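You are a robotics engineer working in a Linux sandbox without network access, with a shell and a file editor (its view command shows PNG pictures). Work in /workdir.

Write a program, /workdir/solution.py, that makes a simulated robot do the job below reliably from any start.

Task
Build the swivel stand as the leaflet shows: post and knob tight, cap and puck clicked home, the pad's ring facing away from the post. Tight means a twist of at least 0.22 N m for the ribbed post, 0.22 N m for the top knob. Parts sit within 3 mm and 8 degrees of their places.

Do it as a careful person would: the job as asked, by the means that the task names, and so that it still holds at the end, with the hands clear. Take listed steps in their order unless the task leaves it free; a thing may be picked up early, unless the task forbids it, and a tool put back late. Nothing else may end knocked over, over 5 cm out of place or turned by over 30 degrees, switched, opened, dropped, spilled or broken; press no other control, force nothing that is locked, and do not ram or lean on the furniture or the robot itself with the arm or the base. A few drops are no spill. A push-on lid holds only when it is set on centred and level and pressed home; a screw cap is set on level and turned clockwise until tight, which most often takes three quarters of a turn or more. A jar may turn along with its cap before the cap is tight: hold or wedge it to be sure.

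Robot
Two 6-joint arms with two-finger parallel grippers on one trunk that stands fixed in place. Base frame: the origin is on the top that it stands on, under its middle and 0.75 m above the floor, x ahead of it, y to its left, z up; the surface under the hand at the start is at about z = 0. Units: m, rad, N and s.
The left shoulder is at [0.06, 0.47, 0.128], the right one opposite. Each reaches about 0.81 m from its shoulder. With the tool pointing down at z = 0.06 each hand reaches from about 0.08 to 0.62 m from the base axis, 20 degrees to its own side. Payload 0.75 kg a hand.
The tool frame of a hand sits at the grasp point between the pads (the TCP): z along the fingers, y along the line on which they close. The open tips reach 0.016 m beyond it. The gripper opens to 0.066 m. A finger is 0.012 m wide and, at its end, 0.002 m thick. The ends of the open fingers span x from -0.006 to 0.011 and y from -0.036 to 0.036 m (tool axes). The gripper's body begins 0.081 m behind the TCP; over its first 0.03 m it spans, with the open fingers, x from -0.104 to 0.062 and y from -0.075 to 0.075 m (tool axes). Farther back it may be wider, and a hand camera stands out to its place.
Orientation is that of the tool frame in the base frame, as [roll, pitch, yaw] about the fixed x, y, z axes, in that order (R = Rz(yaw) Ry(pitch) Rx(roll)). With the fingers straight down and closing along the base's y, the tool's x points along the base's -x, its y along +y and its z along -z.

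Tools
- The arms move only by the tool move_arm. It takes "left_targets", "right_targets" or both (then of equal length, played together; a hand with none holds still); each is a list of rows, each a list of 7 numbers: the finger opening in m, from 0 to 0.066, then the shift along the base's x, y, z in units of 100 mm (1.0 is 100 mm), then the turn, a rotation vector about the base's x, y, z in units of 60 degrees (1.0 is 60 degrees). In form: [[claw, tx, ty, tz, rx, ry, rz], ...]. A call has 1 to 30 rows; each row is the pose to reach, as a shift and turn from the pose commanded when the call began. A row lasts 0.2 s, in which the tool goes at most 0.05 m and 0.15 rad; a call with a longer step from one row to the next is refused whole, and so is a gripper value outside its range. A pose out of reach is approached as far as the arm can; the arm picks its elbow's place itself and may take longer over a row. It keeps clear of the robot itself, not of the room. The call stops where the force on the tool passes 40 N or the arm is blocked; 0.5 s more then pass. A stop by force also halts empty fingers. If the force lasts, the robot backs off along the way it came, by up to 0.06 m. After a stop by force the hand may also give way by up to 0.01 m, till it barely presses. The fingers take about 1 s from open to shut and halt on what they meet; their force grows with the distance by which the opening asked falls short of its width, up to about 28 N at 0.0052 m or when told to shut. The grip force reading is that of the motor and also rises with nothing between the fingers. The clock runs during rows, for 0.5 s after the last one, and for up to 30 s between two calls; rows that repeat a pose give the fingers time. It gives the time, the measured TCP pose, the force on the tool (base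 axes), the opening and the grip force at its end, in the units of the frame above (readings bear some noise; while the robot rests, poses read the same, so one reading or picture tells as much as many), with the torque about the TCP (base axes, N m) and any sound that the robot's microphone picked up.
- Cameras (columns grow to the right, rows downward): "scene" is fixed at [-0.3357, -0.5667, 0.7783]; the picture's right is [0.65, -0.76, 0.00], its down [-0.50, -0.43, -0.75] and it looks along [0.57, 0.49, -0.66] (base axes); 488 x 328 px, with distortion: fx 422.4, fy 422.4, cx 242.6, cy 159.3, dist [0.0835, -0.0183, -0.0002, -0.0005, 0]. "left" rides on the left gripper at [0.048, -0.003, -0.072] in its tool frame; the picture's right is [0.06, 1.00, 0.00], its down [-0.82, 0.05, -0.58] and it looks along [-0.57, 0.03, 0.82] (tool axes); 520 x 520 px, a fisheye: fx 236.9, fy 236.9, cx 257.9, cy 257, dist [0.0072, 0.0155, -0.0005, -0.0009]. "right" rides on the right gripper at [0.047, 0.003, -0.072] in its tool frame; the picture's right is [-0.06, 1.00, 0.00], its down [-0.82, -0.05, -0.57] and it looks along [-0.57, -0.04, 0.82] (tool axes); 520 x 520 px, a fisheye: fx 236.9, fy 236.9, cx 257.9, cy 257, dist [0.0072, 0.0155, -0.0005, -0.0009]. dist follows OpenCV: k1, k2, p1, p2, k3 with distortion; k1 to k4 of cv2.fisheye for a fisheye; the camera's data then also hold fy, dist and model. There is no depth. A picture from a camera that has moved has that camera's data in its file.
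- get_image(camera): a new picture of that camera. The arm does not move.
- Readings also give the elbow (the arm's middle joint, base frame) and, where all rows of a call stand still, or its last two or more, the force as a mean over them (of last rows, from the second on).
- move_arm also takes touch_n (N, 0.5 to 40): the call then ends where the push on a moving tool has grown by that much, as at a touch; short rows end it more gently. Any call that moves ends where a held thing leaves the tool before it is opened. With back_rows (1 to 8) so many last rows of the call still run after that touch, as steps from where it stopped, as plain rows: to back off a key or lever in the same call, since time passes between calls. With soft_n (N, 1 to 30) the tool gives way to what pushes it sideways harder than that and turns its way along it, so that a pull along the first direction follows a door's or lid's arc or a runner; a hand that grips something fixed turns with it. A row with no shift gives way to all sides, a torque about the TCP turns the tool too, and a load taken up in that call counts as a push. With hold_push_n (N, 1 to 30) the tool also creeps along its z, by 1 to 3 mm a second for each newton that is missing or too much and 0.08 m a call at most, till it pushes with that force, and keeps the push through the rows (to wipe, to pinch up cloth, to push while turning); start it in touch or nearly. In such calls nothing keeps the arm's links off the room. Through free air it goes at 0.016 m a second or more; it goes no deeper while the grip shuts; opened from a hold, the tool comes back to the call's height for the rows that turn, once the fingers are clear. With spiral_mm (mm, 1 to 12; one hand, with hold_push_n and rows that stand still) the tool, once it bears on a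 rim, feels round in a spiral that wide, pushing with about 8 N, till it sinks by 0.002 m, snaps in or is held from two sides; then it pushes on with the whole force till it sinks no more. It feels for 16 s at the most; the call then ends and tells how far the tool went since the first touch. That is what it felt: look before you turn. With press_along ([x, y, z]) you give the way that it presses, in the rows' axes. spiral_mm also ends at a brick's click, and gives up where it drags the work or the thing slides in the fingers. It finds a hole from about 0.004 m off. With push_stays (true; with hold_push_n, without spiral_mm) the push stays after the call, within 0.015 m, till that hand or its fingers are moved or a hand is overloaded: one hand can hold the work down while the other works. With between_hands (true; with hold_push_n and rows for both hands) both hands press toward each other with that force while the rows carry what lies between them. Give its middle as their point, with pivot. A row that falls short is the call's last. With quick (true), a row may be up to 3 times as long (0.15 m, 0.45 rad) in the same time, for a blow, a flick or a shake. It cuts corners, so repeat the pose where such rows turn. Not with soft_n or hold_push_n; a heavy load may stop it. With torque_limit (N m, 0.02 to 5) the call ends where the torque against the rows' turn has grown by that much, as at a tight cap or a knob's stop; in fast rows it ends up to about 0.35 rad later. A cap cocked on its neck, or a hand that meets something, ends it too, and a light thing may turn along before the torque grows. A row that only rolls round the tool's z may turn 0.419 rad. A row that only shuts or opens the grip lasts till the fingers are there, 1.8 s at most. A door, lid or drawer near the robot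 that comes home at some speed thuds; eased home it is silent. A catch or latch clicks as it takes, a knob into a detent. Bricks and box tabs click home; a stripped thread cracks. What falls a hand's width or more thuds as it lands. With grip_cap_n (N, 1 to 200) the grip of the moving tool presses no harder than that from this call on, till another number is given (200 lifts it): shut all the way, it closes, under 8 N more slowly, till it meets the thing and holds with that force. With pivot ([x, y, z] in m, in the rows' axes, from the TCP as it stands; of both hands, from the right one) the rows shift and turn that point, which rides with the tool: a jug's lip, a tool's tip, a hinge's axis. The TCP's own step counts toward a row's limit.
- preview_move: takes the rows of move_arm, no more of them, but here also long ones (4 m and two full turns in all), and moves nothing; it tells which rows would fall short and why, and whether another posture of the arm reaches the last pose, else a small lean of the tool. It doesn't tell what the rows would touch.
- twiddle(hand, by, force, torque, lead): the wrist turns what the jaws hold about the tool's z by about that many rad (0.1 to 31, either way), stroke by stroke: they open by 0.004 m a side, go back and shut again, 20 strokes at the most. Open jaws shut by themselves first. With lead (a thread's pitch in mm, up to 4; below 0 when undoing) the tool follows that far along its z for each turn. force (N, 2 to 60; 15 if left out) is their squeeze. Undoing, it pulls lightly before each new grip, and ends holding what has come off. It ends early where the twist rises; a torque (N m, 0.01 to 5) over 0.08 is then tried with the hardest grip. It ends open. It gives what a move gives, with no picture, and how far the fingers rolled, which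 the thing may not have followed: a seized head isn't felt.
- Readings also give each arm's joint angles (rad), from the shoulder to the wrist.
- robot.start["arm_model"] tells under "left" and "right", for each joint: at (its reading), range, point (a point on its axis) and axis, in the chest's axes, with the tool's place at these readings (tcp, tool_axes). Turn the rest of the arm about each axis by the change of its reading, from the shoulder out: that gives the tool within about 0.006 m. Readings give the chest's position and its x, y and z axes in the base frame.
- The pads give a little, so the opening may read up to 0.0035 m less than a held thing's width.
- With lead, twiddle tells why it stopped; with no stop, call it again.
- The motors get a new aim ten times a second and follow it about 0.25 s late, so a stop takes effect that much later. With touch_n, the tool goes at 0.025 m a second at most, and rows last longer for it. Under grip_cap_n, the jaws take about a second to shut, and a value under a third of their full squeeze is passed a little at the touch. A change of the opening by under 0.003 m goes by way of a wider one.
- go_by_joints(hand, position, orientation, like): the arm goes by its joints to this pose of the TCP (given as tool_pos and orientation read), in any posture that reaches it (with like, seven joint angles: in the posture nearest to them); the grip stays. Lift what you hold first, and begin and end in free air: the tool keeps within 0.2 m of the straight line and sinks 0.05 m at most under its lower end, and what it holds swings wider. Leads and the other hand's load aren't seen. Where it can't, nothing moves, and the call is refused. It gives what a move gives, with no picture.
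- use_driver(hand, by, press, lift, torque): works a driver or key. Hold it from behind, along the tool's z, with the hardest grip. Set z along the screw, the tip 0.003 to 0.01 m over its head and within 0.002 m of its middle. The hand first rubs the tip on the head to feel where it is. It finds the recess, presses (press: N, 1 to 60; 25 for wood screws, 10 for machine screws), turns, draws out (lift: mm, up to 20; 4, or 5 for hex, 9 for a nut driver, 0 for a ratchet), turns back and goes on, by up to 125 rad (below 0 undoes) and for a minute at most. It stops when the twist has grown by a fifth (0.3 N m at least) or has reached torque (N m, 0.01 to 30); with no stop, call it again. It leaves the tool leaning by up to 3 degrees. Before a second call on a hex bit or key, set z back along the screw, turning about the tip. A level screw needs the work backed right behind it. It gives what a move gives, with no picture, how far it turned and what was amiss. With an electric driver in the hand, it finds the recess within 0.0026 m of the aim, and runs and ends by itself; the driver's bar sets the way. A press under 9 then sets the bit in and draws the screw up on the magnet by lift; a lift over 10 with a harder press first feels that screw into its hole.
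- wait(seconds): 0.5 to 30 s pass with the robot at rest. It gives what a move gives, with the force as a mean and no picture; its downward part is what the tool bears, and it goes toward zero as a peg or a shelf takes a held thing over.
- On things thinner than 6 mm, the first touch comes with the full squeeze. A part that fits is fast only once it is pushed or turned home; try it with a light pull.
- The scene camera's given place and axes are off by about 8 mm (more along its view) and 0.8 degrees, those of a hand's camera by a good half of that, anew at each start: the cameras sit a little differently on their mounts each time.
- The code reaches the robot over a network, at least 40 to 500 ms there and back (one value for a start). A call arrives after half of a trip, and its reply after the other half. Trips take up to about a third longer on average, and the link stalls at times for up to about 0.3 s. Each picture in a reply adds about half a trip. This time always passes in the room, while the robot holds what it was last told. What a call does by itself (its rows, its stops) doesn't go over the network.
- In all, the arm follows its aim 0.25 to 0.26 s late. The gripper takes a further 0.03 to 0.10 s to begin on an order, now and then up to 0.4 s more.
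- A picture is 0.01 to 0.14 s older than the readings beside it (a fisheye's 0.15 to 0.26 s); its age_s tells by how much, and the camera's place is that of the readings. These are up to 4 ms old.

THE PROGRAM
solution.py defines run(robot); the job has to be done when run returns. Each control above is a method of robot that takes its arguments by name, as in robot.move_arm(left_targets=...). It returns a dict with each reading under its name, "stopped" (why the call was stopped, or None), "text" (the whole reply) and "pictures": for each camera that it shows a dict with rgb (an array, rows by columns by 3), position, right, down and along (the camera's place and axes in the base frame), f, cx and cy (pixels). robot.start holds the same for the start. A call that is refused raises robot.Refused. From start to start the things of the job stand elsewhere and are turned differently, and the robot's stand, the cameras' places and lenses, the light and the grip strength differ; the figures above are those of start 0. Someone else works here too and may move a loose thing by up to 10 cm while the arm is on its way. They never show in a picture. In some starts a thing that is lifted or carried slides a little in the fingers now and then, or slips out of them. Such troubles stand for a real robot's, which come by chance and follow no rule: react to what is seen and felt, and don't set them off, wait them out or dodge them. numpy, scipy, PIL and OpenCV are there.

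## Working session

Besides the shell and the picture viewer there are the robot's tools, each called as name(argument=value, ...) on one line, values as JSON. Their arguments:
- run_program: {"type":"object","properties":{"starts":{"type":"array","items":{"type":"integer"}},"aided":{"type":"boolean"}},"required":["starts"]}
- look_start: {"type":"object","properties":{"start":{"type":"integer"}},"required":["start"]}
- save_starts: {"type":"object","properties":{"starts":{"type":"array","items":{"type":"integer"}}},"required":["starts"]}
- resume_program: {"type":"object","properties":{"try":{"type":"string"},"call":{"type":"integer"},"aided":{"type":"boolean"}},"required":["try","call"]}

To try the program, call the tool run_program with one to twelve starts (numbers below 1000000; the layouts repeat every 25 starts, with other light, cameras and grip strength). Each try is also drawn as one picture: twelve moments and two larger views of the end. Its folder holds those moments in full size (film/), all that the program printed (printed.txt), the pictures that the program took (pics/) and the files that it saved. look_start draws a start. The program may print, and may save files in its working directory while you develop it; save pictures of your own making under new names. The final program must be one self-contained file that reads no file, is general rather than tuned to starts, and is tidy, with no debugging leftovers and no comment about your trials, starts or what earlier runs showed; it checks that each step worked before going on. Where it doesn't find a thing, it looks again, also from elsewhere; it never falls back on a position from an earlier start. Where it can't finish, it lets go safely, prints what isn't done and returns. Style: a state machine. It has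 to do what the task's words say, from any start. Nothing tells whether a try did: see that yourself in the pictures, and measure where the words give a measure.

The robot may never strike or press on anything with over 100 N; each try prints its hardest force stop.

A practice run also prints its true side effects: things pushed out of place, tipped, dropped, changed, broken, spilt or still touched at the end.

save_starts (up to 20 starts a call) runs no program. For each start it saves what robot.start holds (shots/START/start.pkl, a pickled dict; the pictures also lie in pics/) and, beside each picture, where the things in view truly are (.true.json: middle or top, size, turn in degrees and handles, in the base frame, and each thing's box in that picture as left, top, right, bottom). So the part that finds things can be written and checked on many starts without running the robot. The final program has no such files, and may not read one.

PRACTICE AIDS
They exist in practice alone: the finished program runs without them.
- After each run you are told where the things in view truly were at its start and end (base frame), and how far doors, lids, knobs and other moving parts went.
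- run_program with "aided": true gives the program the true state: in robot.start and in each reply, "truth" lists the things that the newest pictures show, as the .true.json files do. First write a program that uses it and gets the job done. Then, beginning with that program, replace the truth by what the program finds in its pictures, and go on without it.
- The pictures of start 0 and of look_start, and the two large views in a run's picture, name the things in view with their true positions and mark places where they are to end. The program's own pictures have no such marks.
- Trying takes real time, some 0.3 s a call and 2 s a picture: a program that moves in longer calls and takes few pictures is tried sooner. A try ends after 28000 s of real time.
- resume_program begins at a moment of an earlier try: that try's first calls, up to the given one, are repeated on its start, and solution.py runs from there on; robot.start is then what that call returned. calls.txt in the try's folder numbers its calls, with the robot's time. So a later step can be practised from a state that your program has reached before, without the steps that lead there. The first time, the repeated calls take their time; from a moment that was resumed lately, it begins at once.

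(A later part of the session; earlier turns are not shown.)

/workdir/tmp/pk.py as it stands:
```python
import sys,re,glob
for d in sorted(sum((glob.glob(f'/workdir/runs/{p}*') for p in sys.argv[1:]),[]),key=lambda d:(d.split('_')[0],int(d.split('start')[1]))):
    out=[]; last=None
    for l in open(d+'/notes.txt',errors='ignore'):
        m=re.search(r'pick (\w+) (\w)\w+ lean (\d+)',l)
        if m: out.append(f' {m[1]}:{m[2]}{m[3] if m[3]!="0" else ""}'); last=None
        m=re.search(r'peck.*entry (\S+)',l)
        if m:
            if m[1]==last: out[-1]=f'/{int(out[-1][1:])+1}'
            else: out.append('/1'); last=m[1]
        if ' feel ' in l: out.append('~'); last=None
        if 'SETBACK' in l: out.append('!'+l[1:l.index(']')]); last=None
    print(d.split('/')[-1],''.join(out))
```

run_program(starts=[100,101,102,103,104,118,119,120,121,122,123,124], aided=true)

```text
start 100: the program ran to its end; ended at 1209 s after 908 calls; force stops 0; side effects: none; picture: runs/023_start100/film.png
truly, at the start (base frame, m): round base plate middle [0.176, 0.155, 0.03], turned -30.0 degrees; steel slug middle [0.379, 0.02, 0.007], turned -6.0 degrees; steel slug middle [0.446, 0.084, 0.007], turned 88.0 degrees; steel slug middle [0.316, 0.169, 0.007], turned -134.0 degrees; steel slug middle [0.3, 0.231, 0.007], turned 4.0 degrees; base cover middle [0.227, 0.424, 0.017], turned 110.0 degrees; silver trim ring middle [0.297, -0.039, 0.004], turned 21.0 degrees; white glide ring middle [0.224, -0.02, 0.004], turned -34.0 degrees; white glide ring middle [0.373, -0.062, 0.004], turned 168.0 degrees; two armed collar middle [0.288, -0.217, 0.017], turned 165.0 degrees; pinned link middle [0.536, -0.378, 0.014], turned -73.0 degrees; pad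 socket middle [0.2, -0.091, 0.018], turned -76.0 degrees; ring marked pad middle [0.405, -0.343, 0.069], turned -90.0 degrees; watch cradle middle [0.198, -0.247, 0.013], turned 81.0 degrees; ribbed post middle [0.318, 0.045, 0.043], turned 18.0 degrees; top knob middle [0.44, -0.175, 0.01], turned 149.0 degrees
truly, at the end (base frame, m): round base plate middle [0.184, -0.01, 0.03], turned -34.0 degrees; base cover middle [0.184, -0.011, 0.022], turned 43.0 degrees; silver trim ring middle [0.184, -0.01, 0.043], turned 62.0 degrees; white glide ring middle [0.184, -0.01, 0.117], turned -36.0 degrees; two armed collar middle [0.2, -0.012, 0.112], turned -17.0 degrees; pinned link middle [0.173, -0.044, 0.118], turned -17.0 degrees; pad socket middle [0.13, -0.031, 0.137], turned 163.0 degrees; ring marked pad middle [0.129, -0.031, 0.196], turned -17.0 degrees; watch cradle middle [0.231, 0.02, 0.118], turned 81.0 degrees; ribbed post middle [0.184, -0.01, 0.09], turned -17.0 degrees; top knob middle [0.184, -0.01, 0.131], turned 147.0 degrees; red pin cap middle [0.216, -0.058, 0.127], turned 3.0 degrees; white watch puck middle [0.231, 0.02, 0.132], turned 136.0 degrees; spare link middle [0.32, -0.785, 0.008], turned 4.0 degrees; lead hank middle [0.461, -0.78, 0.011], turned -5.0 degrees
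next None sounds ss setbacks 1 min 42

start 101: the program ran to its end; ended at 2061 s after 1506 calls; force stops 0; side effects: none; picture: runs/023_start101/film.png
truly, at the start (base frame, m): round base plate middle [0.392, 0.036, 0.03], turned 174.0 degrees; steel slug middle [0.208, 0.173, 0.007], turned -177.0 degrees; steel slug middle [0.262, 0.221, 0.007], turned -149.0 degrees; steel slug middle [0.262, 0.115, 0.007], turned 103.0 degrees; steel slug middle [0.151, 0.007, 0.007], turned 18.0 degrees; base cover middle [0.309, 0.423, 0.017], turned 131.0 degrees; silver trim ring middle [0.275, 0.286, 0.004], turned 152.0 degrees; white glide ring middle [0.083, -0.117, 0.004], turned 90.0 degrees; white glide ring middle [0.449, -0.227, 0.004], turned -179.0 degrees; two armed collar middle [0.315, -0.166, 0.017], turned 130.0 degrees; pinned link middle [0.208, -0.395, 0.014], turned -108.0 degrees; pad socket middle [0.41, -0.084, 0.018], turned -64.0 degrees; ring marked pad middle [0.405, -0.343, 0.069], turned -90.0 degrees; watch cradle middle [0.52, -0.334, 0.013], turned 179.0 degrees; ribbed post middle [0.117, 0.181, 0.043], turned 135.0 degrees; top knob middle [0.33, -0.276, 0.01], turned -149.0 degrees
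truly, at the end (base frame, m): round base plate middle [0.252, -0.016, 0.03], turned 162.0 degrees; base cover middle [0.252, -0.017, 0.022], turned 74.0 degrees; silver trim ring middle [0.252, -0.017, 0.043], turned 133.0 degrees; white glide ring middle [0.252, -0.016, 0.091], turned 55.0 degrees; white glide ring middle [0.252, -0.017, 0.117], turned 159.0 degrees; two armed collar middle [0.268, -0.017, 0.112], turned -12.0 degrees; pinned link middle [0.244, -0.052, 0.118], turned -12.0 degrees; pad socket middle [0.2, -0.042, 0.137], turned -12.0 degrees; ring marked pad middle [0.199, -0.042, 0.196], turned -13.0 degrees; watch cradle middle [0.296, 0.016, 0.118], turned 152.0 degrees; ribbed post middle [0.252, -0.016, 0.09], turned 132.0 degrees; top knob middle [0.252, -0.016, 0.131], turned -105.0 degrees; red pin cap middle [0.288, -0.061, 0.127], turned 29.0 degrees; white watch puck middle [0.296, 0.016, 0.132], turned -79.0 degrees; spare link middle [0.32, -0.785, 0.008], turned 4.0 degrees; lead hank middle [0.461, -0.78, 0.011], turned -5.0 degrees
next None sounds sspsps setbacks 5 min 64

start 102: the program ran to its end; ended at 1332 s after 954 calls; force stops 0; side effects: none; picture: runs/023_start102/film.png
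truly, at the start (base frame, m): round base plate middle [0.35, -0.02, 0.03], turned 176.0 degrees; steel slug middle [0.414, 0.213, 0.007], turned 89.0 degrees; steel slug middle [0.453, 0.261, 0.007], turned 67.0 degrees; steel slug middle [0.126, 0.004, 0.007], turned -96.0 degrees; steel slug middle [0.228, 0.113, 0.007], turned -94.0 degrees; base cover middle [0.209, 0.365, 0.017], turned 97.0 degrees; silver trim ring middle [0.165, -0.092, 0.004], turned -109.0 degrees; white glide ring middle [0.329, -0.26, 0.004], turned -33.0 degrees; white glide ring middle [0.237, -0.13, 0.004], turned 16.0 degrees; two armed collar middle [0.535, -0.32, 0.017], turned -44.0 degrees; pinned link middle [0.451, -0.53, 0.014], turned -125.0 degrees; pad socket middle [0.434, -0.166, 0.018], turned 120.0 degrees; ring marked pad middle [0.405, -0.393, 0.069], turned -90.0 degrees; watch cradle middle [0.141, -0.361, 0.013], turned 30.0 degrees; ribbed post middle [0.365, 0.129, 0.043], turned -168.0 degrees; top knob middle [0.119, -0.283, 0.01], turned -90.0 degrees
truly, at the end (base frame, m): round base plate middle [0.234, -0.012, 0.03], turned -167.0 degrees; base cover middle [0.235, -0.011, 0.022], turned 3.0 degrees; silver trim ring middle [0.235, -0.011, 0.043], turned -105.0 degrees; white glide ring middle [0.234, -0.011, 0.117], turned -10.0 degrees; white glide ring middle [0.234, -0.012, 0.091], turned 28.0 degrees; two armed collar middle [0.25, -0.011, 0.112], turned -7.0 degrees; pinned link middle [0.23, -0.048, 0.118], turned -7.0 degrees; pad socket middle [0.185, -0.042, 0.137], turned 173.0 degrees; ring marked pad middle [0.184, -0.042, 0.196], turned -7.0 degrees; watch cradle middle [0.275, 0.026, 0.118], turned -159.0 degrees; ribbed post middle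 [0.234, -0.012, 0.09], turned 148.0 degrees; top knob middle [0.234, -0.012, 0.131], turned -108.0 degrees; red pin cap middle [0.274, -0.053, 0.127], turned 98.0 degrees; white watch puck middle [0.275, 0.026, 0.132], turned -82.0 degrees; spare link middle [0.32, -0.835, 0.008], turned 4.0 degrees; lead hank middle [0.461, -0.83, 0.011], turned -5.0 degrees
next None sounds ss setbacks 0 min 47

start 103: the program ran to its end; ended at 1388 s after 917 calls; force stops 0; side effects: none; picture: runs/023_start103/film.png
truly, at the start (base frame, m): round base plate middle [0.311, 0.034, 0.03], turned 32.0 degrees; steel slug middle [0.307, 0.328, 0.007], turned -65.0 degrees; steel slug middle [0.535, 0.278, 0.007], turned 54.0 degrees; steel slug middle [0.296, 0.173, 0.007], turned -87.0 degrees; steel slug middle [0.398, 0.226, 0.007], turned 150.0 degrees; base cover middle [0.435, 0.454, 0.017], turned -177.0 degrees; silver trim ring middle [0.189, 0.329, 0.004], turned -164.0 degrees; white glide ring middle [0.115, -0.06, 0.004], turned -65.0 degrees; white glide ring middle [0.272, 0.252, 0.004], turned 104.0 degrees; two armed collar middle [0.296, -0.169, 0.017], turned -62.0 degrees; pinned link middle [0.203, -0.209, 0.014], turned -92.0 degrees; pad socket middle [0.398, -0.118, 0.018], turned -20.0 degrees; ring marked pad middle [0.405, -0.343, 0.069], turned -90.0 degrees; watch cradle middle [0.136, -0.336, 0.013], turned -93.0 degrees; ribbed post middle [0.167, 0.098, 0.043], turned 104.0 degrees; top knob middle [0.317, -0.32, 0.01], turned -106.0 degrees
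truly, at the end (base frame, m): round base plate middle [0.237, -0.014, 0.03], turned 27.0 degrees; base cover middle [0.236, -0.015, 0.022], turned 125.0 degrees; silver trim ring middle [0.237, -0.015, 0.043], turned 163.0 degrees; white glide ring middle [0.237, -0.014, 0.091], turned -86.0 degrees; white glide ring middle [0.237, -0.014, 0.117], turned 78.0 degrees; two armed collar middle [0.252, -0.018, 0.112], turned -24.0 degrees; pinned link middle [0.222, -0.047, 0.118], turned -25.0 degrees; pad socket middle [0.181, -0.027, 0.137], turned -25.0 degrees; ring marked pad middle [0.18, -0.027, 0.196], turned -25.0 degrees; watch cradle middle [0.286, 0.009, 0.118], turned 34.0 degrees; ribbed post middle [0.237, -0.014, 0.09], turned 96.0 degrees; top knob middle [0.237, -0.014, 0.131], turned 128.0 degrees; red pin cap middle [0.262, -0.066, 0.127], turned 133.0 degrees; white watch puck middle [0.286, 0.009, 0.132], turned -100.0 degrees; spare link middle [0.32, -0.785, 0.008], turned 4.0 degrees; lead hank middle [0.461, -0.78, 0.011], turned -5.0 degrees
next None sounds ss setbacks 0 min 47

start 104: the program ran to its end; ended at 1587 s after 1030 calls; force stops 0; side effects: none; picture: runs/023_start104/film.png
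truly, at the start (base frame, m): round base plate middle [0.308, 0.009, 0.03], turned -91.0 degrees; steel slug middle [0.365, 0.389, 0.007], turned 8.0 degrees; steel slug middle [0.145, 0.102, 0.007], turned 26.0 degrees; steel slug middle [0.202, 0.021, 0.007], turned 128.0 degrees; steel slug middle [0.436, 0.138, 0.007], turned 116.0 degrees; base cover middle [0.133, 0.313, 0.017], turned -105.0 degrees; silver trim ring middle [0.316, 0.125, 0.004], turned 117.0 degrees; white glide ring middle [0.111, -0.282, 0.004], turned -32.0 degrees; white glide ring middle [0.122, -0.04, 0.004], turned 86.0 degrees; two armed collar middle [0.478, -0.23, 0.017], turned -89.0 degrees; pinned link middle [0.325, -0.262, 0.014], turned 24.0 degrees; pad socket middle [0.413, -0.121, 0.018], turned -173.0 degrees; watch cradle middle [0.243, -0.383, 0.013], turned -29.0 degrees; ribbed post middle [0.427, 0.362, 0.043], turned 66.0 degrees; top knob middle [0.262, -0.141, 0.01], turned 38.0 degrees; red pin cap middle [0.521, -0.347, 0.006], turned 124.0 degrees
truly, at the end (base frame, m): round base plate middle [0.208, -0.01, 0.03], turned -158.0 degrees; base cover middle [0.208, -0.01, 0.022], turned -82.0 degrees; silver trim ring middle [0.208, -0.01, 0.043], turned 52.0 degrees; white glide ring middle [0.209, -0.01, 0.117], turned -16.0 degrees; white glide ring middle [0.209, -0.009, 0.091], turned 60.0 degrees; two armed collar middle [0.225, -0.009, 0.112], turned -8.0 degrees; pinned link middle [0.204, -0.046, 0.118], turned -8.0 degrees; pad socket middle [0.159, -0.04, 0.137], turned 172.0 degrees; ring marked pad middle [0.158, -0.039, 0.196], turned -8.0 degrees; watch cradle middle [0.25, 0.027, 0.118], turned 10.0 degrees; ribbed post middle [0.208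, -0.01, 0.09], turned -64.0 degrees; top knob middle [0.208, -0.01, 0.131], turned -36.0 degrees; red pin cap middle [0.248, -0.052, 0.127], turned 161.0 degrees; white watch puck middle [0.25, 0.027, 0.132], turned 17.0 degrees; spare link middle [0.32, -0.835, 0.008], turned 4.0 degrees
next None sounds ssps setbacks 3 min 54

start 118: the program ran to its end; ended at 1471 s after 984 calls; force stops 0; side effects: none; picture: runs/023_start118/film.png
truly, at the start (base frame, m): round base plate middle [0.206, 0.024, 0.03], turned 175.0 degrees; steel slug middle [0.31, 0.147, 0.007], turned -62.0 degrees; steel slug middle [0.375, 0.05, 0.007], turned 99.0 degrees; steel slug middle [0.09, 0.069, 0.007], turned 7.0 degrees; steel slug middle [0.436, 0.038, 0.007], turned -24.0 degrees; base cover middle [0.223, 0.397, 0.017], turned -40.0 degrees; silver trim ring middle [0.221, 0.252, 0.004], turned -77.0 degrees; white glide ring middle [0.385, -0.233, 0.004], turned 99.0 degrees; white glide ring middle [0.2, -0.316, 0.004], turned -120.0 degrees; two armed collar middle [0.299, -0.477, 0.017], turned -78.0 degrees; pinned link middle [0.565, -0.305, 0.014], turned 82.0 degrees; pad socket middle [0.268, -0.274, 0.018], turned 26.0 degrees; ring marked pad middle [0.405, -0.343, 0.069], turned -90.0 degrees; watch cradle middle [0.446, -0.15, 0.013], turned -108.0 degrees; ribbed post middle [0.284, 0.204, 0.043], turned -11.0 degrees; top knob middle [0.168, -0.116, 0.01], turned 84.0 degrees
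truly, at the end (base frame, m): round base plate middle [0.235, -0.01, 0.03], turned 162.0 degrees; base cover middle [0.234, -0.01, 0.022], turned -113.0 degrees; silver trim ring middle [0.235, -0.011, 0.043], turned -115.0 degrees; white glide ring middle [0.235, -0.01, 0.091], turned 26.0 degrees; white glide ring middle [0.235, -0.011, 0.117], turned -110.0 degrees; two armed collar middle [0.251, -0.009, 0.112], turned -8.0 degrees; pinned link middle [0.23, -0.046, 0.118], turned -8.0 degrees; pad socket middle [0.185, -0.039, 0.137], turned -8.0 degrees; ring marked pad middle [0.184, -0.039, 0.196], turned -8.0 degrees; watch cradle middle [0.276, 0.026, 0.118], turned -109.0 degrees; ribbed post middle [0.235, -0.01, 0.09], turned -59.0 degrees; top knob middle [0.235, -0.01, 0.131], turned 34.0 degrees; red pin cap middle [0.274, -0.052, 0.127], turned 66.0 degrees; white watch puck middle [0.276, 0.026, 0.132], turned -150.0 degrees; spare link middle [0.32, -0.785, 0.008], turned 4.0 degrees; lead hank middle [0.461, -0.78, 0.011], turned -5.0 degrees
next None sounds ssps setbacks 4 min 49

start 119: the program ran to its end; ended at 707 s after 327 calls; force stops 0; side effects: none; picture: runs/023_start119/film.png
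truly, at the start (base frame, m): round base plate middle [0.294, -0.065, 0.03], turned -8.0 degrees; steel slug middle [0.118, 0.302, 0.007], turned 90.0 degrees; steel slug middle [0.31, 0.116, 0.007], turned -49.0 degrees; steel slug middle [0.384, 0.344, 0.007], turned 47.0 degrees; steel slug middle [0.169, 0.049, 0.007], turned 144.0 degrees; base cover middle [0.271, 0.362, 0.017], turned -6.0 degrees; silver trim ring middle [0.175, -0.07, 0.004], turned -175.0 degrees; white glide ring middle [0.253, 0.073, 0.004], turned -101.0 degrees; white glide ring middle [0.406, -0.204, 0.004], turned 69.0 degrees; two armed collar middle [0.242, -0.247, 0.017], turned -156.0 degrees; pinned link middle [0.112, -0.293, 0.014], turned 169.0 degrees; pad socket middle [0.369, -0.447, 0.018], turned -117.0 degrees; ring marked pad middle [0.405, -0.343, 0.069], turned -90.0 degrees; watch cradle middle [0.267, -0.37, 0.013], turned 22.0 degrees; ribbed post middle [0.321, 0.237, 0.043], turned 147.0 degrees; top knob middle [0.412, -0.101, 0.01], turned -152.0 degrees
truly, at the end (base frame, m): round base plate middle [0.232, -0.027, 0.03], turned 1.0 degrees; steel slug middle [0.118, 0.302, 0.007], turned 90.0 degrees; steel slug middle [0.287, 0.099, 0.014], turned -52.0 degrees; steel slug middle [0.384, 0.344, 0.007], turned 47.0 degrees; steel slug middle [0.205, 0.0, 0.015], turned 174.0 degrees; base cover middle [0.271, 0.362, 0.017], turned -6.0 degrees; silver trim ring middle [0.127, 0.151, 0.004], turned -168.0 degrees; white glide ring middle [0.212, 0.155, 0.004], turned -93.0 degrees; white glide ring middle [0.406, -0.204, 0.004], turned 69.0 degrees; two armed collar middle [0.242, -0.247, 0.017], turned -156.0 degrees; pinned link middle [0.112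, -0.293, 0.014], turned 169.0 degrees; pad socket middle [0.369, -0.447, 0.018], turned -117.0 degrees; ring marked pad middle [0.405, -0.343, 0.069], turned -90.0 degrees; watch cradle middle [0.267, -0.37, 0.013], turned 22.0 degrees; ribbed post middle [0.321, 0.237, 0.043], turned 147.0 degrees; top knob middle [0.412, -0.101, 0.01], turned -152.0 degrees
enough slug 2
next slug 2 sounds  setbacks 10 min 19

start 120: the program ran to its end; ended at 486 s after 275 calls; force stops 0; side effects: none; picture: runs/023_start120/film.png
truly, at the start (base frame, m): round base plate middle [0.263, 0.035, 0.03], turned -109.0 degrees; steel slug middle [0.47, -0.048, 0.007], turned -80.0 degrees; steel slug middle [0.222, 0.228, 0.007], turned -14.0 degrees; steel slug middle [0.134, 0.071, 0.007], turned 153.0 degrees; steel slug middle [0.416, 0.145, 0.007], turned 179.0 degrees; base cover middle [0.235, 0.401, 0.017], turned 169.0 degrees; silver trim ring middle [0.144, 0.187, 0.004], turned -163.0 degrees; white glide ring middle [0.124, -0.217, 0.004], turned -174.0 degrees; white glide ring middle [0.381, -0.207, 0.004], turned 124.0 degrees; two armed collar middle [0.274, -0.17, 0.017], turned 122.0 degrees; pinned link middle [0.25, -0.315, 0.014], turned -102.0 degrees; pad socket middle [0.214, -0.456, 0.018], turned 36.0 degrees; ring marked pad middle [0.405, -0.343, 0.069], turned -90.0 degrees; watch cradle middle [0.34, -0.452, 0.013], turned 82.0 degrees; ribbed post middle [0.387, 0.212, 0.043], turned -132.0 degrees; top knob middle [0.427, 0.04, 0.01], turned -34.0 degrees
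truly, at the end (base frame, m): round base plate middle [0.211, -0.008, 0.03], turned -120.0 degrees; steel slug middle [0.359, 0.115, 0.007], turned -65.0 degrees; steel slug middle [0.222, 0.228, 0.007], turned -14.0 degrees; steel slug middle [0.2, 0.029, 0.015], turned 157.0 degrees; steel slug middle [0.416, 0.145, 0.007], turned 179.0 degrees; base cover middle [0.235, 0.401, 0.017], turned 169.0 degrees; silver trim ring middle [0.144, 0.187, 0.004], turned -163.0 degrees; white glide ring middle [0.124, -0.217, 0.004], turned -174.0 degrees; white glide ring middle [0.381, -0.207, 0.004], turned 124.0 degrees; two armed collar middle [0.274, -0.17, 0.017], turned 122.0 degrees; pinned link middle [0.25, -0.315, 0.014], turned -102.0 degrees; pad socket middle [0.214, -0.456, 0.018], turned 36.0 degrees; ring marked pad middle [0.405, -0.343, 0.069], turned -90.0 degrees; watch cradle middle [0.34, -0.452, 0.013], turned 82.0 degrees; ribbed post middle [0.387, 0.212, 0.043], turned -132.0 degrees; top knob middle [0.427, 0.04, 0.01], turned -34.0 degrees
No way is found to go on with the slug 1.
next slug 1 sounds  setbacks 6 min 15

start 121: the program ran to its end; ended at 1717 s after 1365 calls; force stops 0; side effects: none; picture: runs/023_start121/film.png
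truly, at the start (base frame, m): round base plate middle [0.189, -0.003, 0.03], turned 24.0 degrees; steel slug middle [0.391, -0.014, 0.007], turned 62.0 degrees; steel slug middle [0.234, 0.241, 0.007], turned 168.0 degrees; steel slug middle [0.2, -0.134, 0.007], turned 100.0 degrees; steel slug middle [0.326, 0.171, 0.007], turned 52.0 degrees; base cover middle [0.241, 0.392, 0.017], turned 179.0 degrees; silver trim ring middle [0.108, 0.143, 0.004], turned -22.0 degrees; white glide ring middle [0.417, -0.113, 0.004], turned -124.0 degrees; white glide ring middle [0.568, -0.27, 0.004], turned -102.0 degrees; two armed collar middle [0.327, -0.229, 0.017], turned 29.0 degrees; pinned link middle [0.284, -0.36, 0.014], turned 23.0 degrees; pad socket middle [0.462, -0.386, 0.018], turned 124.0 degrees; ring marked pad middle [0.405, -0.393, 0.069], turned -90.0 degrees; watch cradle middle [0.133, -0.215, 0.013], turned -30.0 degrees; ribbed post middle [0.427, 0.292, 0.043], turned 96.0 degrees; top knob middle [0.36, 0.046, 0.01], turned 153.0 degrees
truly, at the end (base frame, m): round base plate middle [0.189, -0.001, 0.03], turned 21.0 degrees; base cover middle [0.19, -0.001, 0.022], turned 116.0 degrees; silver trim ring middle [0.189, -0.001, 0.043], turned -12.0 degrees; white glide ring middle [0.189, -0.001, 0.117], turned 27.0 degrees; two armed collar middle [0.205, 0.001, 0.112], turned -3.0 degrees; pinned link middle [0.187, -0.038, 0.118], turned -2.0 degrees; pad socket middle [0.142, -0.036, 0.137], turned -3.0 degrees; ring marked pad middle [0.141, -0.036, 0.196], turned -4.0 degrees; watch cradle middle [0.227, 0.039, 0.118], turned 24.0 degrees; top knob middle [0.189, -0.001, 0.131], turned 121.0 degrees; red pin cap middle [0.232,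 -0.039, 0.127], turned 167.0 degrees; white watch puck middle [0.227, 0.039, 0.132], turned 61.0 degrees; spare link middle [0.32, -0.835, 0.008], turned 4.0 degrees
next None sounds ssps setbacks 3 min 60

start 122: the program ran to its end; ended at 1360 s after 1009 calls; force stops 0; side effects: none; picture: runs/023_start122/film.png
truly, at the start (base frame, m): round base plate middle [0.348, 0.006, 0.03], turned 153.0 degrees; steel slug middle [0.449, 0.125, 0.007], turned -85.0 degrees; steel slug middle [0.274, 0.23, 0.007], turned 171.0 degrees; steel slug middle [0.211, 0.051, 0.007], turned -15.0 degrees; steel slug middle [0.137, 0.077, 0.007], turned -165.0 degrees; base cover middle [0.356, 0.413, 0.017], turned 105.0 degrees; silver trim ring middle [0.326, 0.134, 0.004], turned 175.0 degrees; white glide ring middle [0.322, -0.213, 0.004], turned 141.0 degrees; white glide ring middle [0.214, 0.174, 0.004], turned 66.0 degrees; two armed collar middle [0.144, -0.286, 0.017], turned 65.0 degrees; pinned link middle [0.144, -0.136, 0.014], turned 113.0 degrees; pad socket middle [0.217, -0.164, 0.018], turned 5.0 degrees; ring marked pad middle [0.405, -0.343, 0.069], turned -90.0 degrees; watch cradle middle [0.322, -0.466, 0.013], turned 47.0 degrees; ribbed post middle [0.447, 0.251, 0.043], turned 123.0 degrees; top knob middle [0.134, 0.012, 0.01], turned -107.0 degrees
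truly, at the end (base frame, m): round base plate middle [0.262, -0.024, 0.03], turned 133.0 degrees; base cover middle [0.262, -0.023, 0.022], turned 41.0 degrees; silver trim ring middle [0.262, -0.024, 0.043], turned 154.0 degrees; white glide ring middle [0.262, -0.024, 0.117], turned 157.0 degrees; white glide ring middle [0.263, -0.024, 0.091], turned 130.0 degrees; two armed collar middle [0.278, -0.023, 0.112], turned -10.0 degrees; pinned link middle [0.256, -0.059, 0.118], turned -11.0 degrees; pad socket middle [0.211, -0.051, 0.136], turned 169.0 degrees; ring marked pad middle [0.209, -0.052, 0.195], turned -11.0 degrees; watch cradle middle [0.305, 0.011, 0.118], turned 167.0 degrees; ribbed post middle [0.262, -0.024, 0.09], turned 100.0 degrees; top knob middle [0.262, -0.024, 0.131], turned -103.0 degrees; red pin cap middle [0.299, -0.067, 0.127], turned 179.0 degrees; white watch puck middle [0.305, 0.011, 0.132], turned -24.0 degrees; spare link middle [0.32, -0.785, 0.008], turned 4.0 degrees; lead hank middle [0.461, -0.78, 0.011], turned -5.0 degrees
next None sounds ss setbacks 0 min 48

start 123: the program ran to its end; ended at 1474 s after 945 calls; force stops 0; side effects: none; picture: runs/023_start123/film.png
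truly, at the start (base frame, m): round base plate middle [0.407, 0.001, 0.03], turned 107.0 degrees; steel slug middle [0.255, 0.018, 0.007], turned 112.0 degrees; steel slug middle [0.229, 0.208, 0.007], turned -74.0 degrees; steel slug middle [0.356, 0.183, 0.007], turned 75.0 degrees; steel slug middle [0.155, -0.013, 0.007], turned 146.0 degrees; base cover middle [0.225, 0.458, 0.017], turned -94.0 degrees; silver trim ring middle [0.108, 0.22, 0.004], turned -129.0 degrees; white glide ring middle [0.2, -0.116, 0.004], turned -86.0 degrees; white glide ring middle [0.52, -0.255, 0.004], turned -6.0 degrees; two armed collar middle [0.283, -0.194, 0.017], turned -90.0 degrees; pinned link middle [0.195, -0.314, 0.014], turned 62.0 degrees; pad socket middle [0.48, -0.403, 0.018], turned 124.0 degrees; ring marked pad middle [0.405, -0.343, 0.069], turned -90.0 degrees; watch cradle middle [0.373, -0.21, 0.013], turned -43.0 degrees; ribbed post middle [0.291, 0.201, 0.043], turned -76.0 degrees; top knob middle [0.253, 0.128, 0.01], turned -95.0 degrees
truly, at the end (base frame, m): round base plate middle [0.177, 0.014, 0.03], turned 86.0 degrees; base cover middle [0.177, 0.014, 0.022], turned -154.0 degrees; silver trim ring middle [0.177, 0.015, 0.043], turned -135.0 degrees; white glide ring middle [0.177, 0.014, 0.117], turned -22.0 degrees; two armed collar middle [0.193, 0.014, 0.112], turned -14.0 degrees; pinned link middle [0.168, -0.021, 0.118], turned -14.0 degrees; pad socket middle [0.124, -0.01, 0.136], turned 166.0 degrees; ring marked pad middle [0.121, -0.011, 0.194], turned -14.0 degrees; watch cradle middle [0.222, 0.046, 0.118], turned 0.0 degrees; ribbed post middle [0.177, 0.014, 0.09], turned -122.0 degrees; top knob middle [0.177,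 0.014, 0.131], turned -110.0 degrees; red pin cap middle [0.211, -0.031, 0.127], turned -1.0 degrees; white watch puck middle [0.222, 0.046, 0.132], turned 4.0 degrees; spare link middle [0.32, -0.785, 0.008], turned 4.0 degrees; lead hank middle [0.461, -0.78, 0.011], turned -5.0 degrees
next None sounds ssps setbacks 1 min 49

start 124: the program ran to its end; ended at 1372 s after 989 calls; force stops 0; side effects: none; picture: runs/023_start124/film.png
truly, at the start (base frame, m): round base plate middle [0.342, 0.062, 0.03], turned -97.0 degrees; steel slug middle [0.45, 0.286, 0.007], turned -2.0 degrees; steel slug middle [0.075, 0.093, 0.007], turned -64.0 degrees; steel slug middle [0.377, -0.094, 0.007], turned 67.0 degrees; steel slug middle [0.175, -0.033, 0.007], turned 106.0 degrees; base cover middle [0.334, 0.347, 0.017], turned -167.0 degrees; silver trim ring middle [0.174, 0.176, 0.004], turned -22.0 degrees; white glide ring middle [0.237, -0.092, 0.004], turned 83.0 degrees; white glide ring middle [0.419, -0.185, 0.004], turned 49.0 degrees; two armed collar middle [0.552, -0.306, 0.017], turned -103.0 degrees; pinned link middle [0.307, -0.419, 0.014], turned -30.0 degrees; pad socket middle [0.387, -0.261, 0.018], turned 42.0 degrees; ring marked pad middle [0.405, -0.343, 0.069], turned -90.0 degrees; watch cradle middle [0.298, -0.321, 0.013], turned 57.0 degrees; ribbed post middle [0.196, 0.337, 0.043], turned -177.0 degrees; top knob middle [0.136, -0.277, 0.01], turned -4.0 degrees
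truly, at the end (base frame, m): round base plate middle [0.208, -0.013, 0.03], turned -126.0 degrees; base cover middle [0.208, -0.012, 0.022], turned 133.0 degrees; silver trim ring middle [0.208, -0.013, 0.043], turned -39.0 degrees; white glide ring middle [0.208, -0.012, 0.091], turned 97.0 degrees; white glide ring middle [0.207, -0.013, 0.117], turned 37.0 degrees; two armed collar middle [0.223, -0.016, 0.112], turned -22.0 degrees; pinned link middle [0.193, -0.047, 0.118], turned -21.0 degrees; pad socket middle [0.152, -0.031, 0.137], turned 159.0 degrees; ring marked pad middle [0.15, -0.03, 0.196], turned -21.0 degrees; watch cradle middle [0.256, 0.013, 0.118], turned 34.0 degrees; ribbed post middle [0.208, -0.013, 0.09], turned 110.0 degrees; top knob middle [0.208, -0.013, 0.131], turned -37.0 degrees; red pin cap middle [0.235, -0.063, 0.127], turned 54.0 degrees; white watch puck middle [0.256, 0.013, 0.132], turned -79.0 degrees; spare link middle [0.32, -0.785, 0.008], turned 4.0 degrees; lead hank middle [0.461, -0.78, 0.011], turned -5.0 degrees
next None sounds ss setbacks 0 min 46
```

```bash
cd /workdir; cp -r src tmp/src_023; cat tmp/n.sh tmp/see.py; python tmp/pk.py 023 | cut -c1-1100; ls runs/023_start119 | head -30; cat runs/023_start119/printed.txt | tail -5 | cut -c1-400
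```

```text
#!/bin/bash
# notes of a run between two calls
awk -F'[][]' -v a=$2 -v b=$3 '$2>=a && $2<=b' /workdir/runs/$1/notes.txt | grep -a -v -E "CHECKPOINT|refit (leaflet|holder)|  roll " | sed 's/  */ /g; s/\[ /[/g; s/ \]/]/g' | cut -c1-${4:-150}
import sys; sys.path.insert(0,'/workdir')
from dev import *
def multi(spec,n=400,dots=True):
    ims=[]
    for d,k,crop in spec:
        show_looks('runs/'+d,[k],1,n,crop,dots); ims.append(cv2.imread('tmp/a.png'))
    sheet(ims,min(len(ims),1200//n))
if __name__=='__main__':
    multi([(s.split(':')[0].replace('/','_start'),int(s.split(':')[1]),(260,230,int((s+':100').split(':')[2]))) for s in sys.argv[1:] if ':' in s],300 if 'small' in sys.argv else 400,'raw' not in sys.argv)
023_start100  glide:r socket:r plate:l slug:l/1 slug:l/1 slug:l/1 slug:l/1 cover:l/1/1 trim:r/1/1 post:l/1!391 glide:r/1/1 collar:r/2/1 glide:r/1/1 knob:r/1 cradle:r/1 link:r/1/1 puck:r10/1 cap:r20/1 socket:r/1 pad:r/1/1
023_start101  puck:l plate:l slug:l/1 slug:l/10!245/10!380/10!526!543 slug:l/1 slug:l/1 slug:l/2 cover:l/1/2 trim:l/1/1 post:l/1 glide:r/1/1 collar:r/1/1 glide:r/2/1 knob:r/1 cradle:r20/3 link:r link:r/10!1304/1/1 puck:l/1 cap:r/1 socket:r/1 cap:r pad:r/1/1 cap:r30
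023_start102  glide:r plate:r slug:l/1 slug:l/1 slug:l/1 slug:l/1 cover:l20/1/2 trim:r/1/1 post:l/1 glide:r/1/1 collar:r10/2/1 glide:r/1/2 knob:r/1 cradle:r20/3 link:r/1/1 puck:r10/1 cap:r/1 socket:r/1 pad:r/1/1
023_start103  plate:l slug:l/1 slug:l/1 slug:l/1 slug:l10/1 cover:l/1/1 trim:l10/1/1 post:l/4 glide:l/1/1 collar:r/1/2 glide:l/1/1 knob:r/1 cradle:r10/2 link:r/1/1 puck:r/1 cap:r/1 socket:r/1 pad:r/1/1
023_start104  slug:l glide:r plate:l slug:l/1!119 slug:l/1 slug:l/1 slug:l/1 cover:l20!240/1/1 plate:l trim:l/1/2 post:l/2 glide:r/1/1 collar:r/1/1 glide:r/1/1 knob:r/1!617 plate:r knob:r cradle:r10/1 link:r/1/2 puck:r30/1 cap:r/1 socket:r/1 cap:r pad:r/1/1
023_start118  plate:l slug:l/1 slug:r/1 slug:l/1 slug:l10/1!182 cover:l/3/1 trim:l/1/1 post:l/1 glide:r10/1/1 collar:r/1/1 glide:r/1/1 knob:r/1 cradle:r10/1 link:r/1/1 puck:r10/2 cap:r/4 socket:r!870!874!878 socket:r/1 pad:r/1/1 cap:r30
023_start119  trim:l glide:l plate:r slug:l/1 slug:l!129!171!189!221!239!251!271!278!309!327
023_start120  plate:l!45 plate:l slug:l!85 cap:r slug:r20 cap:r cap:r!185!191 cap:r!204 cap:r cap:r cap:r cap:r!274
023_start121  slug:r/1 slug:l/1 slug:r/10!243/10!382/10!522 slug:r/1 slug:l/1 cover:l/1/1 trim:l/1/1 post:l/1 glide:r/1/1 collar:r/1/1 glide:r/1/1 knob:l/1 cradle:r10/1 link:r10/1/1 puck:r10/1 cap:r/1 socket:r30/5 cap:r puck:l cap:r pad:r/1/1
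023_start122  slug:l puck:r plate:l slug:l/1 slug:l/2 slug:l10/1 slug:l/1 cover:l/1/1 trim:l/1/1 post:l/1 glide:l/1/1 collar:r/1/1 glide:r/4/2 knob:l/1 cradle:r10/1 link:r/1/4 puck:r10/1 cap:r/1 socket:r/1 pad:r/1/1
023_start123  slug:r slug:l plate:l10 slug:l/1 slug:l/1 slug:r/1 slug:l/1 cover:l/1/1 trim:l/1/1 post:l/2!403 glide:r/1/1 collar:r/1/1 glide:r10/2/3 knob:l/1 cradle:r10/1 link:r/1/1 puck:r10/1 cap:r20/2 socket:r10/1 pad:r/1/1
023_start124  slug:r glide:r puck:l plate:l slug:r/1 slug:l/1 slug:r/1 slug:l/1 cover:l/1/1 trim:l/1/1 post:l10 post:l/1 glide:r/3/1 collar:r/1/1 glide:r/2/1 knob:r/1 cradle:r/2 link:r20/1/1 puck:l/1 cap:r/2 socket:r20/1 pad:r/1/1
calls.txt
ck_117.pkl
ck_128.pkl
ck_135.pkl
ck_168.pkl
ck_175.pkl
ck_187.pkl
ck_193.pkl
ck_219.pkl
ck_225.pkl
ck_237.pkl
ck_243.pkl
ck_249.pkl
ck_255.pkl
ck_269.pkl
ck_275.pkl
ck_282.pkl
ck_307.pkl
ck_313.pkl
ck_325.pkl
ck_41.pkl
ck_56.pkl
ck_71.pkl
ck_89.pkl
ck_98.pkl
film
film.png
looks.pkl
notes.txt
pics
enough slug 2
next slug 2 sounds  setbacks 10 min 19
```

```bash
cd /workdir; tmp/n.sh 023_start119 96 260 170 | head -90
```

```text
[96] pick slug left lean 0.0 width 0.027 off [1.28 -0.7 -1.29 0.74 2.34 4.99]
[98] in hand 0.943 [1.34 0.06 -1.57 -3.51 -10.48 -0.01]
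[100] watch [-64.26 -211.63 154.87] [1.47 -0.25 2.31 -0.17 0.64 -0.82]
[102] look 0.827 0.851 [0.17 0.56 67.11] err [0.1 1.6 1.1] tilt 0.4/1
[107] look 0.797 0.83 [-0.54 0.34 13.05] err [0.5 1.4 1.] tilt 0.3/0
[110] peck [-0.25 0.63 1.55] [0.08 -0.19 1.34] entry 4.5 F [-0.2, 1.0, 2.6]
[112] look 0.804 0.836 [0.08 -0.13 1.13] err [0.1 0.9 1.1] tilt 0.1/1
[112] down [0.08 -0.13 1.13] F [-0.2, 1.0, 2.6]
[117] seen 0.789 [-0.33 0.02 0.08 -6.09 2.7 0.02] ([0.205, 0.0, 0.015], [0.008, 0.022], 174.0, 0)
[126] pick slug left lean 0.0 width 0.027 off [0.42 -0.34 0.95 5.97 -3.96 0.34]
[128] in hand 0.861 [0.32 0.03 0.55 -0.28 -15.79 0.01]
[129] TEXT stopped in row 9 (left hand): the held thing left the tool; the commanded pose is now the measured one
[129] SETBACK the left arm stopped in row 9 (left hand): the held thing left the tool; the commanded pose is now the measured one
[135] search [('slug', 0.0)]
[138] search [('slug', 0.0)]
[141] search [('slug', 0.0)]
[143] search [('slug', 0.0)]
[146] search [('slug', 0.0)]
[148] search [('slug', 0.0)]
[151] search [('slug', 0.0)]
[154] search [('slug', 0.0)]
[156] search [('slug', 0.0)]
[158] search [('slug', 0.0)]
[161] search [('slug', 0.0)]
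[163] search [('slug', 0.0)]
[165] search [('slug', 0.0)]
[168] search [('slug', 0.61)]
[171] search [('slug', 0.0)]
[171] SETBACK the slug is not where it was
[175] search [('slug', 0.0)]
[177] search [('slug', 0.0)]
[179] search [('slug', 0.0)]
[181] search [('slug', 0.0)]
[183] search [('slug', 0.0)]
[185] search [('slug', 0.0)]
[187] search [('slug', 0.6)]
[189] search [('slug', 0.58)]
[189] SETBACK the slug is not where it was
[193] search [('slug', 0.0)]
[196] search [('slug', 0.0)]
[199] search [('slug', 0.0)]
[202] search [('slug', 0.0)]
[204] search [('slug', 0.0)]
[207] search [('slug', 0.0)]
[210] search [('slug', 0.0)]
[212] search [('slug', 0.0)]
[214] search [('slug', 0.0)]
[217] search [('slug', 0.0)]
[219] search [('slug', 0.66)]
[221] search [('slug', 0.0)]
[221] SETBACK the slug is not where it was
[225] search [('slug', 0.0)]
[227] search [('slug', 0.0)]
[229] search [('slug', 0.0)]
[231] search [('slug', 0.0)]
[233] search [('slug', 0.0)]
[235] search [('slug', 0.0)]
[237] search [('slug', 0.7)]
[239] search [('slug', 0.0)]
[239] SETBACK the slug is not where it was
[243] search [('slug', 0.0)]
[245] search [('slug', 0.0)]
[247] search [('slug', 0.0)]
[249] search [('slug', 0.59)]
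[251] search [('slug', 0.0)]
[251] SETBACK the slug is not where it was
[255] search [('slug', 0.0)]
[257] search [('slug', 0.0)]
[259] search [('slug', 0.0)]
```

```bash
cd /workdir; tmp/n.sh 023_start120 36 200 210 | head -70
```

```text
[37] search [('plate', 0.92), ('cover', 0.88), ('slug', 0.93), ('slug', 0.9), ('slug', 0.98), ('slug', 0.85), ('trim', 0.85), ('glide', 0.91), ('glide', 0.8), ('puck', 0.75), ('cap', 0.93), ('knob', 0.97)]
[37] search [('leaflet', 0.68), ('holder', 0.86)]
[37] search [('plate', 0.92), ('cover', 0.91), ('collar', 0.89), ('link', 0.88)]
[37] search [('slug', 0.95), ('slug', 0.93), ('slug', 0.89), ('slug', 0.86), ('trim', 0.84), ('glide', 0.94), ('glide', 0.91), ('puck', 0.82), ('cap', 0.92), ('knob', 0.96), ('post', 0.84), ('cradle', 0.93), ('
[37] whiteness [('slug', 0.55), ('slug', 0.64), ('slug', 0.51), ('slug', 0.54), ('puck', 0.91)]
[44] pick plate left lean 0.0 width 0.021 off [-1.59 0.51 -1.65 0.25 -7.67 -1.6]
[45] TEXT stopped in row 9 (left hand): the held thing left the tool; the commanded pose is now the measured one
[45] SETBACK the left arm stopped in row 9 (left hand): the held thing left the tool; the commanded pose is now the measured one
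[50] search [('plate', 0.97)]
[56] pick plate left lean 0.0 width 0.021 off [0.83 0.46 -1.46 -1.02 0.96 1.08]
[58] in hand 0.855 [0.87 -0.13 -1.44 -2.69 -1.96 1.49]
[65] set down err [0.1 -2.8 0.] tilt 0.0/0
[71] pick slug left lean 0.0 width 0.026 off [0.11 0.02 0.85 -4.82 -3.13 3.87]
[73] search []
[73] in hand 0.883 [0.16 0.16 0.62 0.88 -13.92 -0.06]
[75] watch [-138.75 -231.99 189.28] [1.6 -0.46 2.34 -0.53 0.75 1.4]
[77] search [('cradle', 0.0)]
[77] look 0.692 0.87 [0.64 1.34 64.06] err [0.8 1.3 1.1] tilt 0.1/1
[80] search [('cradle', 0.0)]
[80] look 0.949 0.828 [0.02 -0.8 13.02] err [1.2 1.1 1.] tilt 0.8/0
[85] TEXT stopped in row 1 (left hand): the held thing left the tool; the commanded pose is now the measured one
[85] SETBACK the left arm stopped in row 1 (left hand): the held thing left the tool; the commanded pose is now the measured one
[91] search [('slug', 0.0), ('cradle', 0.0)]
[95] search [('slug', 0.0), ('cradle', 0.93)]
[98] refit cradle 0.268 0.676 [9.17 4.81 0. 0. 0. -0.1]
[98] search [('slug', 0.0)]
[101] search [('slug', 0.0)]
[104] search [('slug', 0.0)]
[107] refit cradle 0.277 0.611 [7.88 -2.13 0. 0. 0. -0.67]
[107] search [('slug', 0.0)]
[110] refit cradle 0.287 0.69 [-8.83 -2. 0. 0. 0. -0.05]
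[110] search [('slug', 0.0)]
[113] search [('slug', 0.0)]
[116] search [('slug', 0.0)]
[119] search [('slug', 0.0)]
[121] search [('slug', 0.0)]
[124] search [('slug', 0.59)]
[124] refit slug 0.43 0.628 [3.31 10.17 0. 0. 0. -0.04]
[130] pick cap right lean 0.0 width 0.017 off [-1.32 -1.08 -1.78 7.38 -0.68 -3.25]
[132] refit collar 0.631 0.819 [1.89 -1.27 0. 0. -0. 10.]
[132] in hand 0.859 [-0.75 -0.03 -1.83 3.15 -2.8 0.03]
[139] set down err [nan nan nan] tilt 0.0/None
[145] pick slug right lean 20.0 width 0.026 off [0.62 0.43 1.91 -0.83 -3.21 -2.38]
[147] in hand 0.973 [0.6 -0.1 1.79 3.24 -18.74 -1.83]
[154] set down err [0.7 -2.7 0.] tilt 0.0/0
[160] pick cap right lean 0.0 width 0.017 off [2.02 -0.88 0.81 3.42 10.04 -0.21]
[162] in hand 0.974 [2.25 -0.05 0.7 1.63 2.73 -0.06]
[164] refit collar 0.487 0.903 [0.37 2.89 -0. 0. 0. -2.68]
[169] set down err [nan nan nan] tilt 0.0/None
[171] refit slug 0.373 0.659 [0.98 -6.84 0. 0. 0. 1.27]
[174] pick cap right lean 0.0 width 0.017 off [0.74 -0.03 -0.14 -0.67 -1.75 3.44]
[176] in hand 0.978 [0.66 -0.04 -0.2 8.19 -2.39 -0.01]
[178] refit collar 0.455 0.597 [-0.63 -1.5 0. -0. -0. 27.89]
[183] set down err [nan nan nan] tilt 0.0/None
[185] refit slug 0.506 0.673 [9.3 -7.95 0. 0. 0. -0.14]
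[185] SETBACK the slug is not where it was
[191] SETBACK the slug is not where it was
[195] search [('slug', 0.61)]
```

```bash
cd /workdir; export OPENBLAS_NUM_THREADS=1; python tmp/see.py 023/119:135:260 023/119:138:260 023/119:141:260 023/120:80:120 023/120:90:160 023/120:91:120
```

```text
(no output)
```

View /workdir/tmp/a.png

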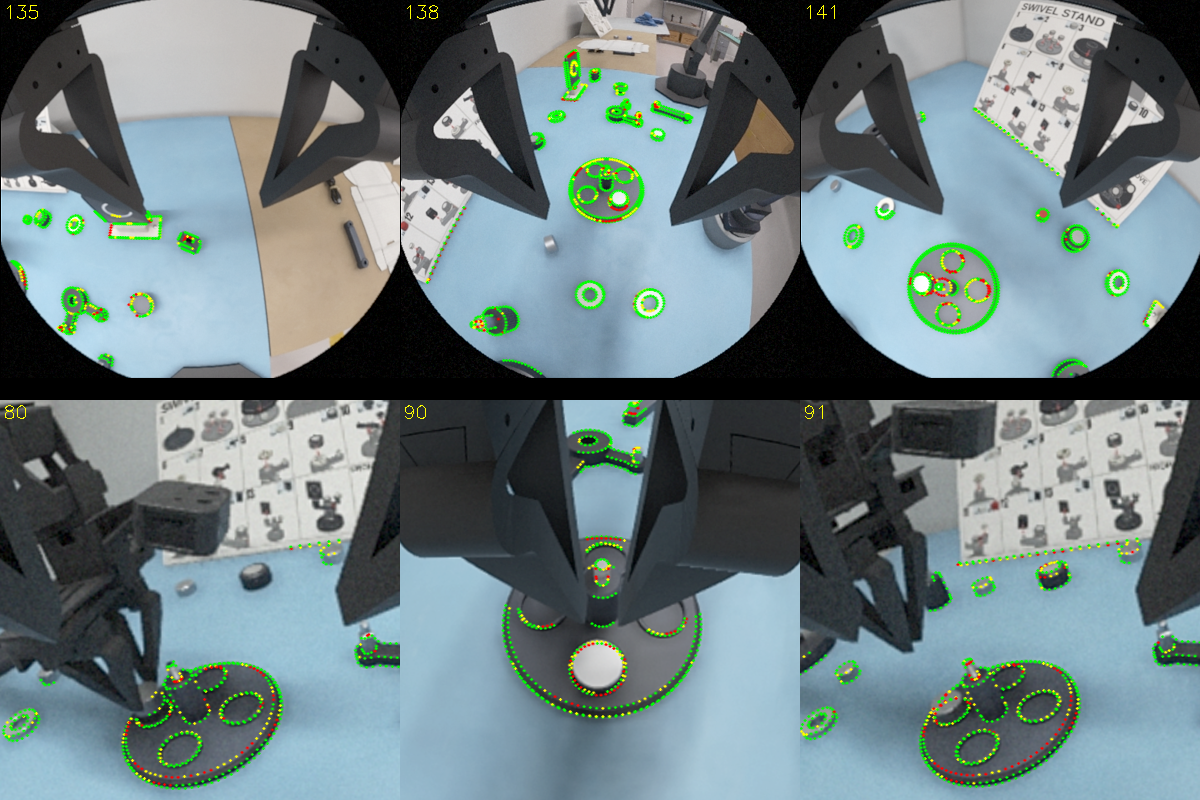

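```bash
cd /workdir; for r in runs/02[123]_*; do grep -a -B0 "SETBACK" $r/notes.txt | grep -a "left the tool" | while read l; do n=$(echo $l | sed 's/\[\([0-9]*\)\].*/\1/'); echo "$r $(echo $l | cut -c1-50) | $(awk -F'[][]' -v b=$n '$2<=b' $r/notes.txt | grep -a pick | tail -1 | cut -c1-30)"; done; done; for s in 100 101 104 118 121 123; do echo $s; grep -a SETBACK runs/023_start$s/notes.txt | cut -c1-110; done
```

```text
runs/021_start1 [189] SETBACK the left arm stopped in row 7 (left  | [188] pick cover left lean 0.0
runs/021_start1 [379] SETBACK the right arm stopped in row 8 (righ | [378] pick collar right lean 0
runs/021_start1 [391] SETBACK the right arm stopped in row 8 (righ | [388] pick collar right lean 0
runs/021_start1 [632] SETBACK the right arm stopped in row 1 (righ | [624] pick knob right lean 0.0
runs/021_start1 [655] SETBACK the right arm stopped in row 4 (righ | [643] pick knob right lean 0.0
runs/021_start3 [363] SETBACK the right arm stopped in row 8 (righ | [362] pick collar right lean 0
runs/021_start6 [617] SETBACK the right arm stopped in row 9 (righ | [614] pick link right lean 0.0
runs/021_start6 [796] SETBACK the right arm stopped in row 8 (righ | [795] pick pad right lean 0.0 
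runs/022_start110 [217] SETBACK the left arm stopped in row 9 (left  | [214] pick cover left lean 10.
runs/022_start114 [481] SETBACK the right arm stopped in row 8 (righ | [480] pick collar right lean 0
runs/023_start119 [129] SETBACK the left arm stopped in row 9 (left  | [126] pick slug left lean 0.0 
runs/023_start120 [45] SETBACK the left arm stopped in row 9 (left h | [44] pick plate left lean 0.0 
runs/023_start120 [85] SETBACK the left arm stopped in row 1 (left h | [71] pick slug left lean 0.0 w
runs/023_start120 [204] SETBACK the right arm stopped in row 8 (righ | [201] pick cap right lean 0.0 
100
[391] SETBACK the glide is not where it was
101
[245] SETBACK the slug 2 does not go on
[380] SETBACK the slug 2 does not go on
[526] SETBACK the slug 2 does not go on
[543] SETBACK the slug is not where it was
[1304] SETBACK the link does not go on
104
[119] SETBACK the slug is not where it was
[240] SETBACK the plate is not where it was
[617] SETBACK the stand has moved
118
[182] SETBACK the cover is not where it was
[870] SETBACK the socket can't be brought to its place as it is held
[874] SETBACK the socket can't be brought to its place as it is held
[878] SETBACK the socket can't be brought to its place as it is held
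121
[243] SETBACK the slug 3 does not go on
[382] SETBACK the slug 3 does not go on
[522] SETBACK the slug has shifted in the fingers
123
[403] SETBACK the glide is not where it was
```

```bash
cd /workdir; tmp/n.sh 023_start101 108 175 130; echo; tmp/n.sh 023_start121 100 150 130
```

```text
[108] seen 0.854 [0.15 0.38 0.16 5.82 -2.49 -0.08] ([0.286, 0.003, 0.015], [0.008, 0.022], -165.0, 0)
[116] pick slug left lean 0.0 width 0.027 off [-1.38 0.11 -4.14 -0.34 -13.85 -0.61]
[118] in hand 0.945 [-1.28 0.03 -4.51 0.66 -19.71 -0.07]
[120] watch [-85.77 -230.29 172.07] [1.34 -0.3 2.28 -0.01 0.79 -0.89]
[122] look 0.858 0.866 [-1.38 -1.8 70.01] err [0.7 1.4 2.] tilt 0.6/0
[125] look 0.781 0.816 [-1.59 -0.42 7.5] err [-0.4 1.9 0.5] tilt 0.5/0
[129] peck [-0.77 1.3 3.66] [-0.15 0.33 3.57] entry 4.5 F [-1.4, 0.6, 4.8]
[134] coax [-0.27 1.24 3.48]
[136] look 0.773 0.825 [-0.28 0.86 3.75] err [0. 1.2 1.7] tilt 0.4/1
[144] peck [-0.47 0.27 5.1] [-0.29 0.63 3.68] entry 4.5 F [-3.6, 5.3, 4.9]
[149] coax [0.1 0.83 3.58]
[151] look 0.752 0.822 [-0.03 0.49 3.77] err [0.3 0.8 1.8] tilt 1.0/0
[157] peck [0.61 -1.67 8.23] [-0.05 -0.25 3.87] entry 4.5 F [-1.9, 4.1, 5.8]
[162] coax [-0.06 -0.16 3.87]
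[164] look 0.81 0.822 [-0.23 0.21 3.77] err [0.2 0.6 1.8] tilt 0.4/1
[169] peck [0.27 0.38 6.81] [-0.72 1.13 3.57] entry 4.5 F [-3.4, 4.7, 4.0]
[174] coax [-0.96 1.28 3.55]

[104] pick slug right lean 0.0 width 0.027 off [-1.01 -0.31 -3.09 4.95 -10.64 1.01]
[106] in hand 0.842 [-2.35 0.17 -3.77 -3.36 -11.25 -0.14]
[108] watch [82.95 269.43 102.61] [0.65 0.15 2.14 0.9 0.85 -0.78]
[110] refit glide 0.527 0.746 [0.82 -5.46 0. 0. 0. -0.09]
[110] look 0.868 0.862 [2.3 -0.64 70.29] err [-0.8 -0.2 0.3] tilt 1.2/1
[114] look 0.916 0.827 [0.92 1.89 11.6] err [-0.1 -0.6 0.6] tilt 1.0/0
[119] peck [-0.17 0.37 7.13] [-0.22 -0.7 2.78] entry 4.5 F [-0.2, -5.4, 4.9]
[124] coax [-0.33 -0.87 2.78]
[126] look 0.839 0.814 [-0.56 -0.53 2.92] err [-0.5 -0.1 0.9] tilt 0.6/1
[131] peck [0.8 0.95 6.45] [0.79 1.14 4.37] entry 4.5 F [0.4, -1.8, 7.7]
[136] coax [-0.2 0.38 2.97]
[138] look 0.839 0.821 [-0.31 0.06 3.06] err [-0.3 -0.5 1.1] tilt 0.5/1
[144] peck [0.53 1.56 7.37] [0.07 -0.62 2.84] entry 4.5 F [-1.2, -5.4, 6.0]
[149] coax [-0.06 0.09 3.04]
```

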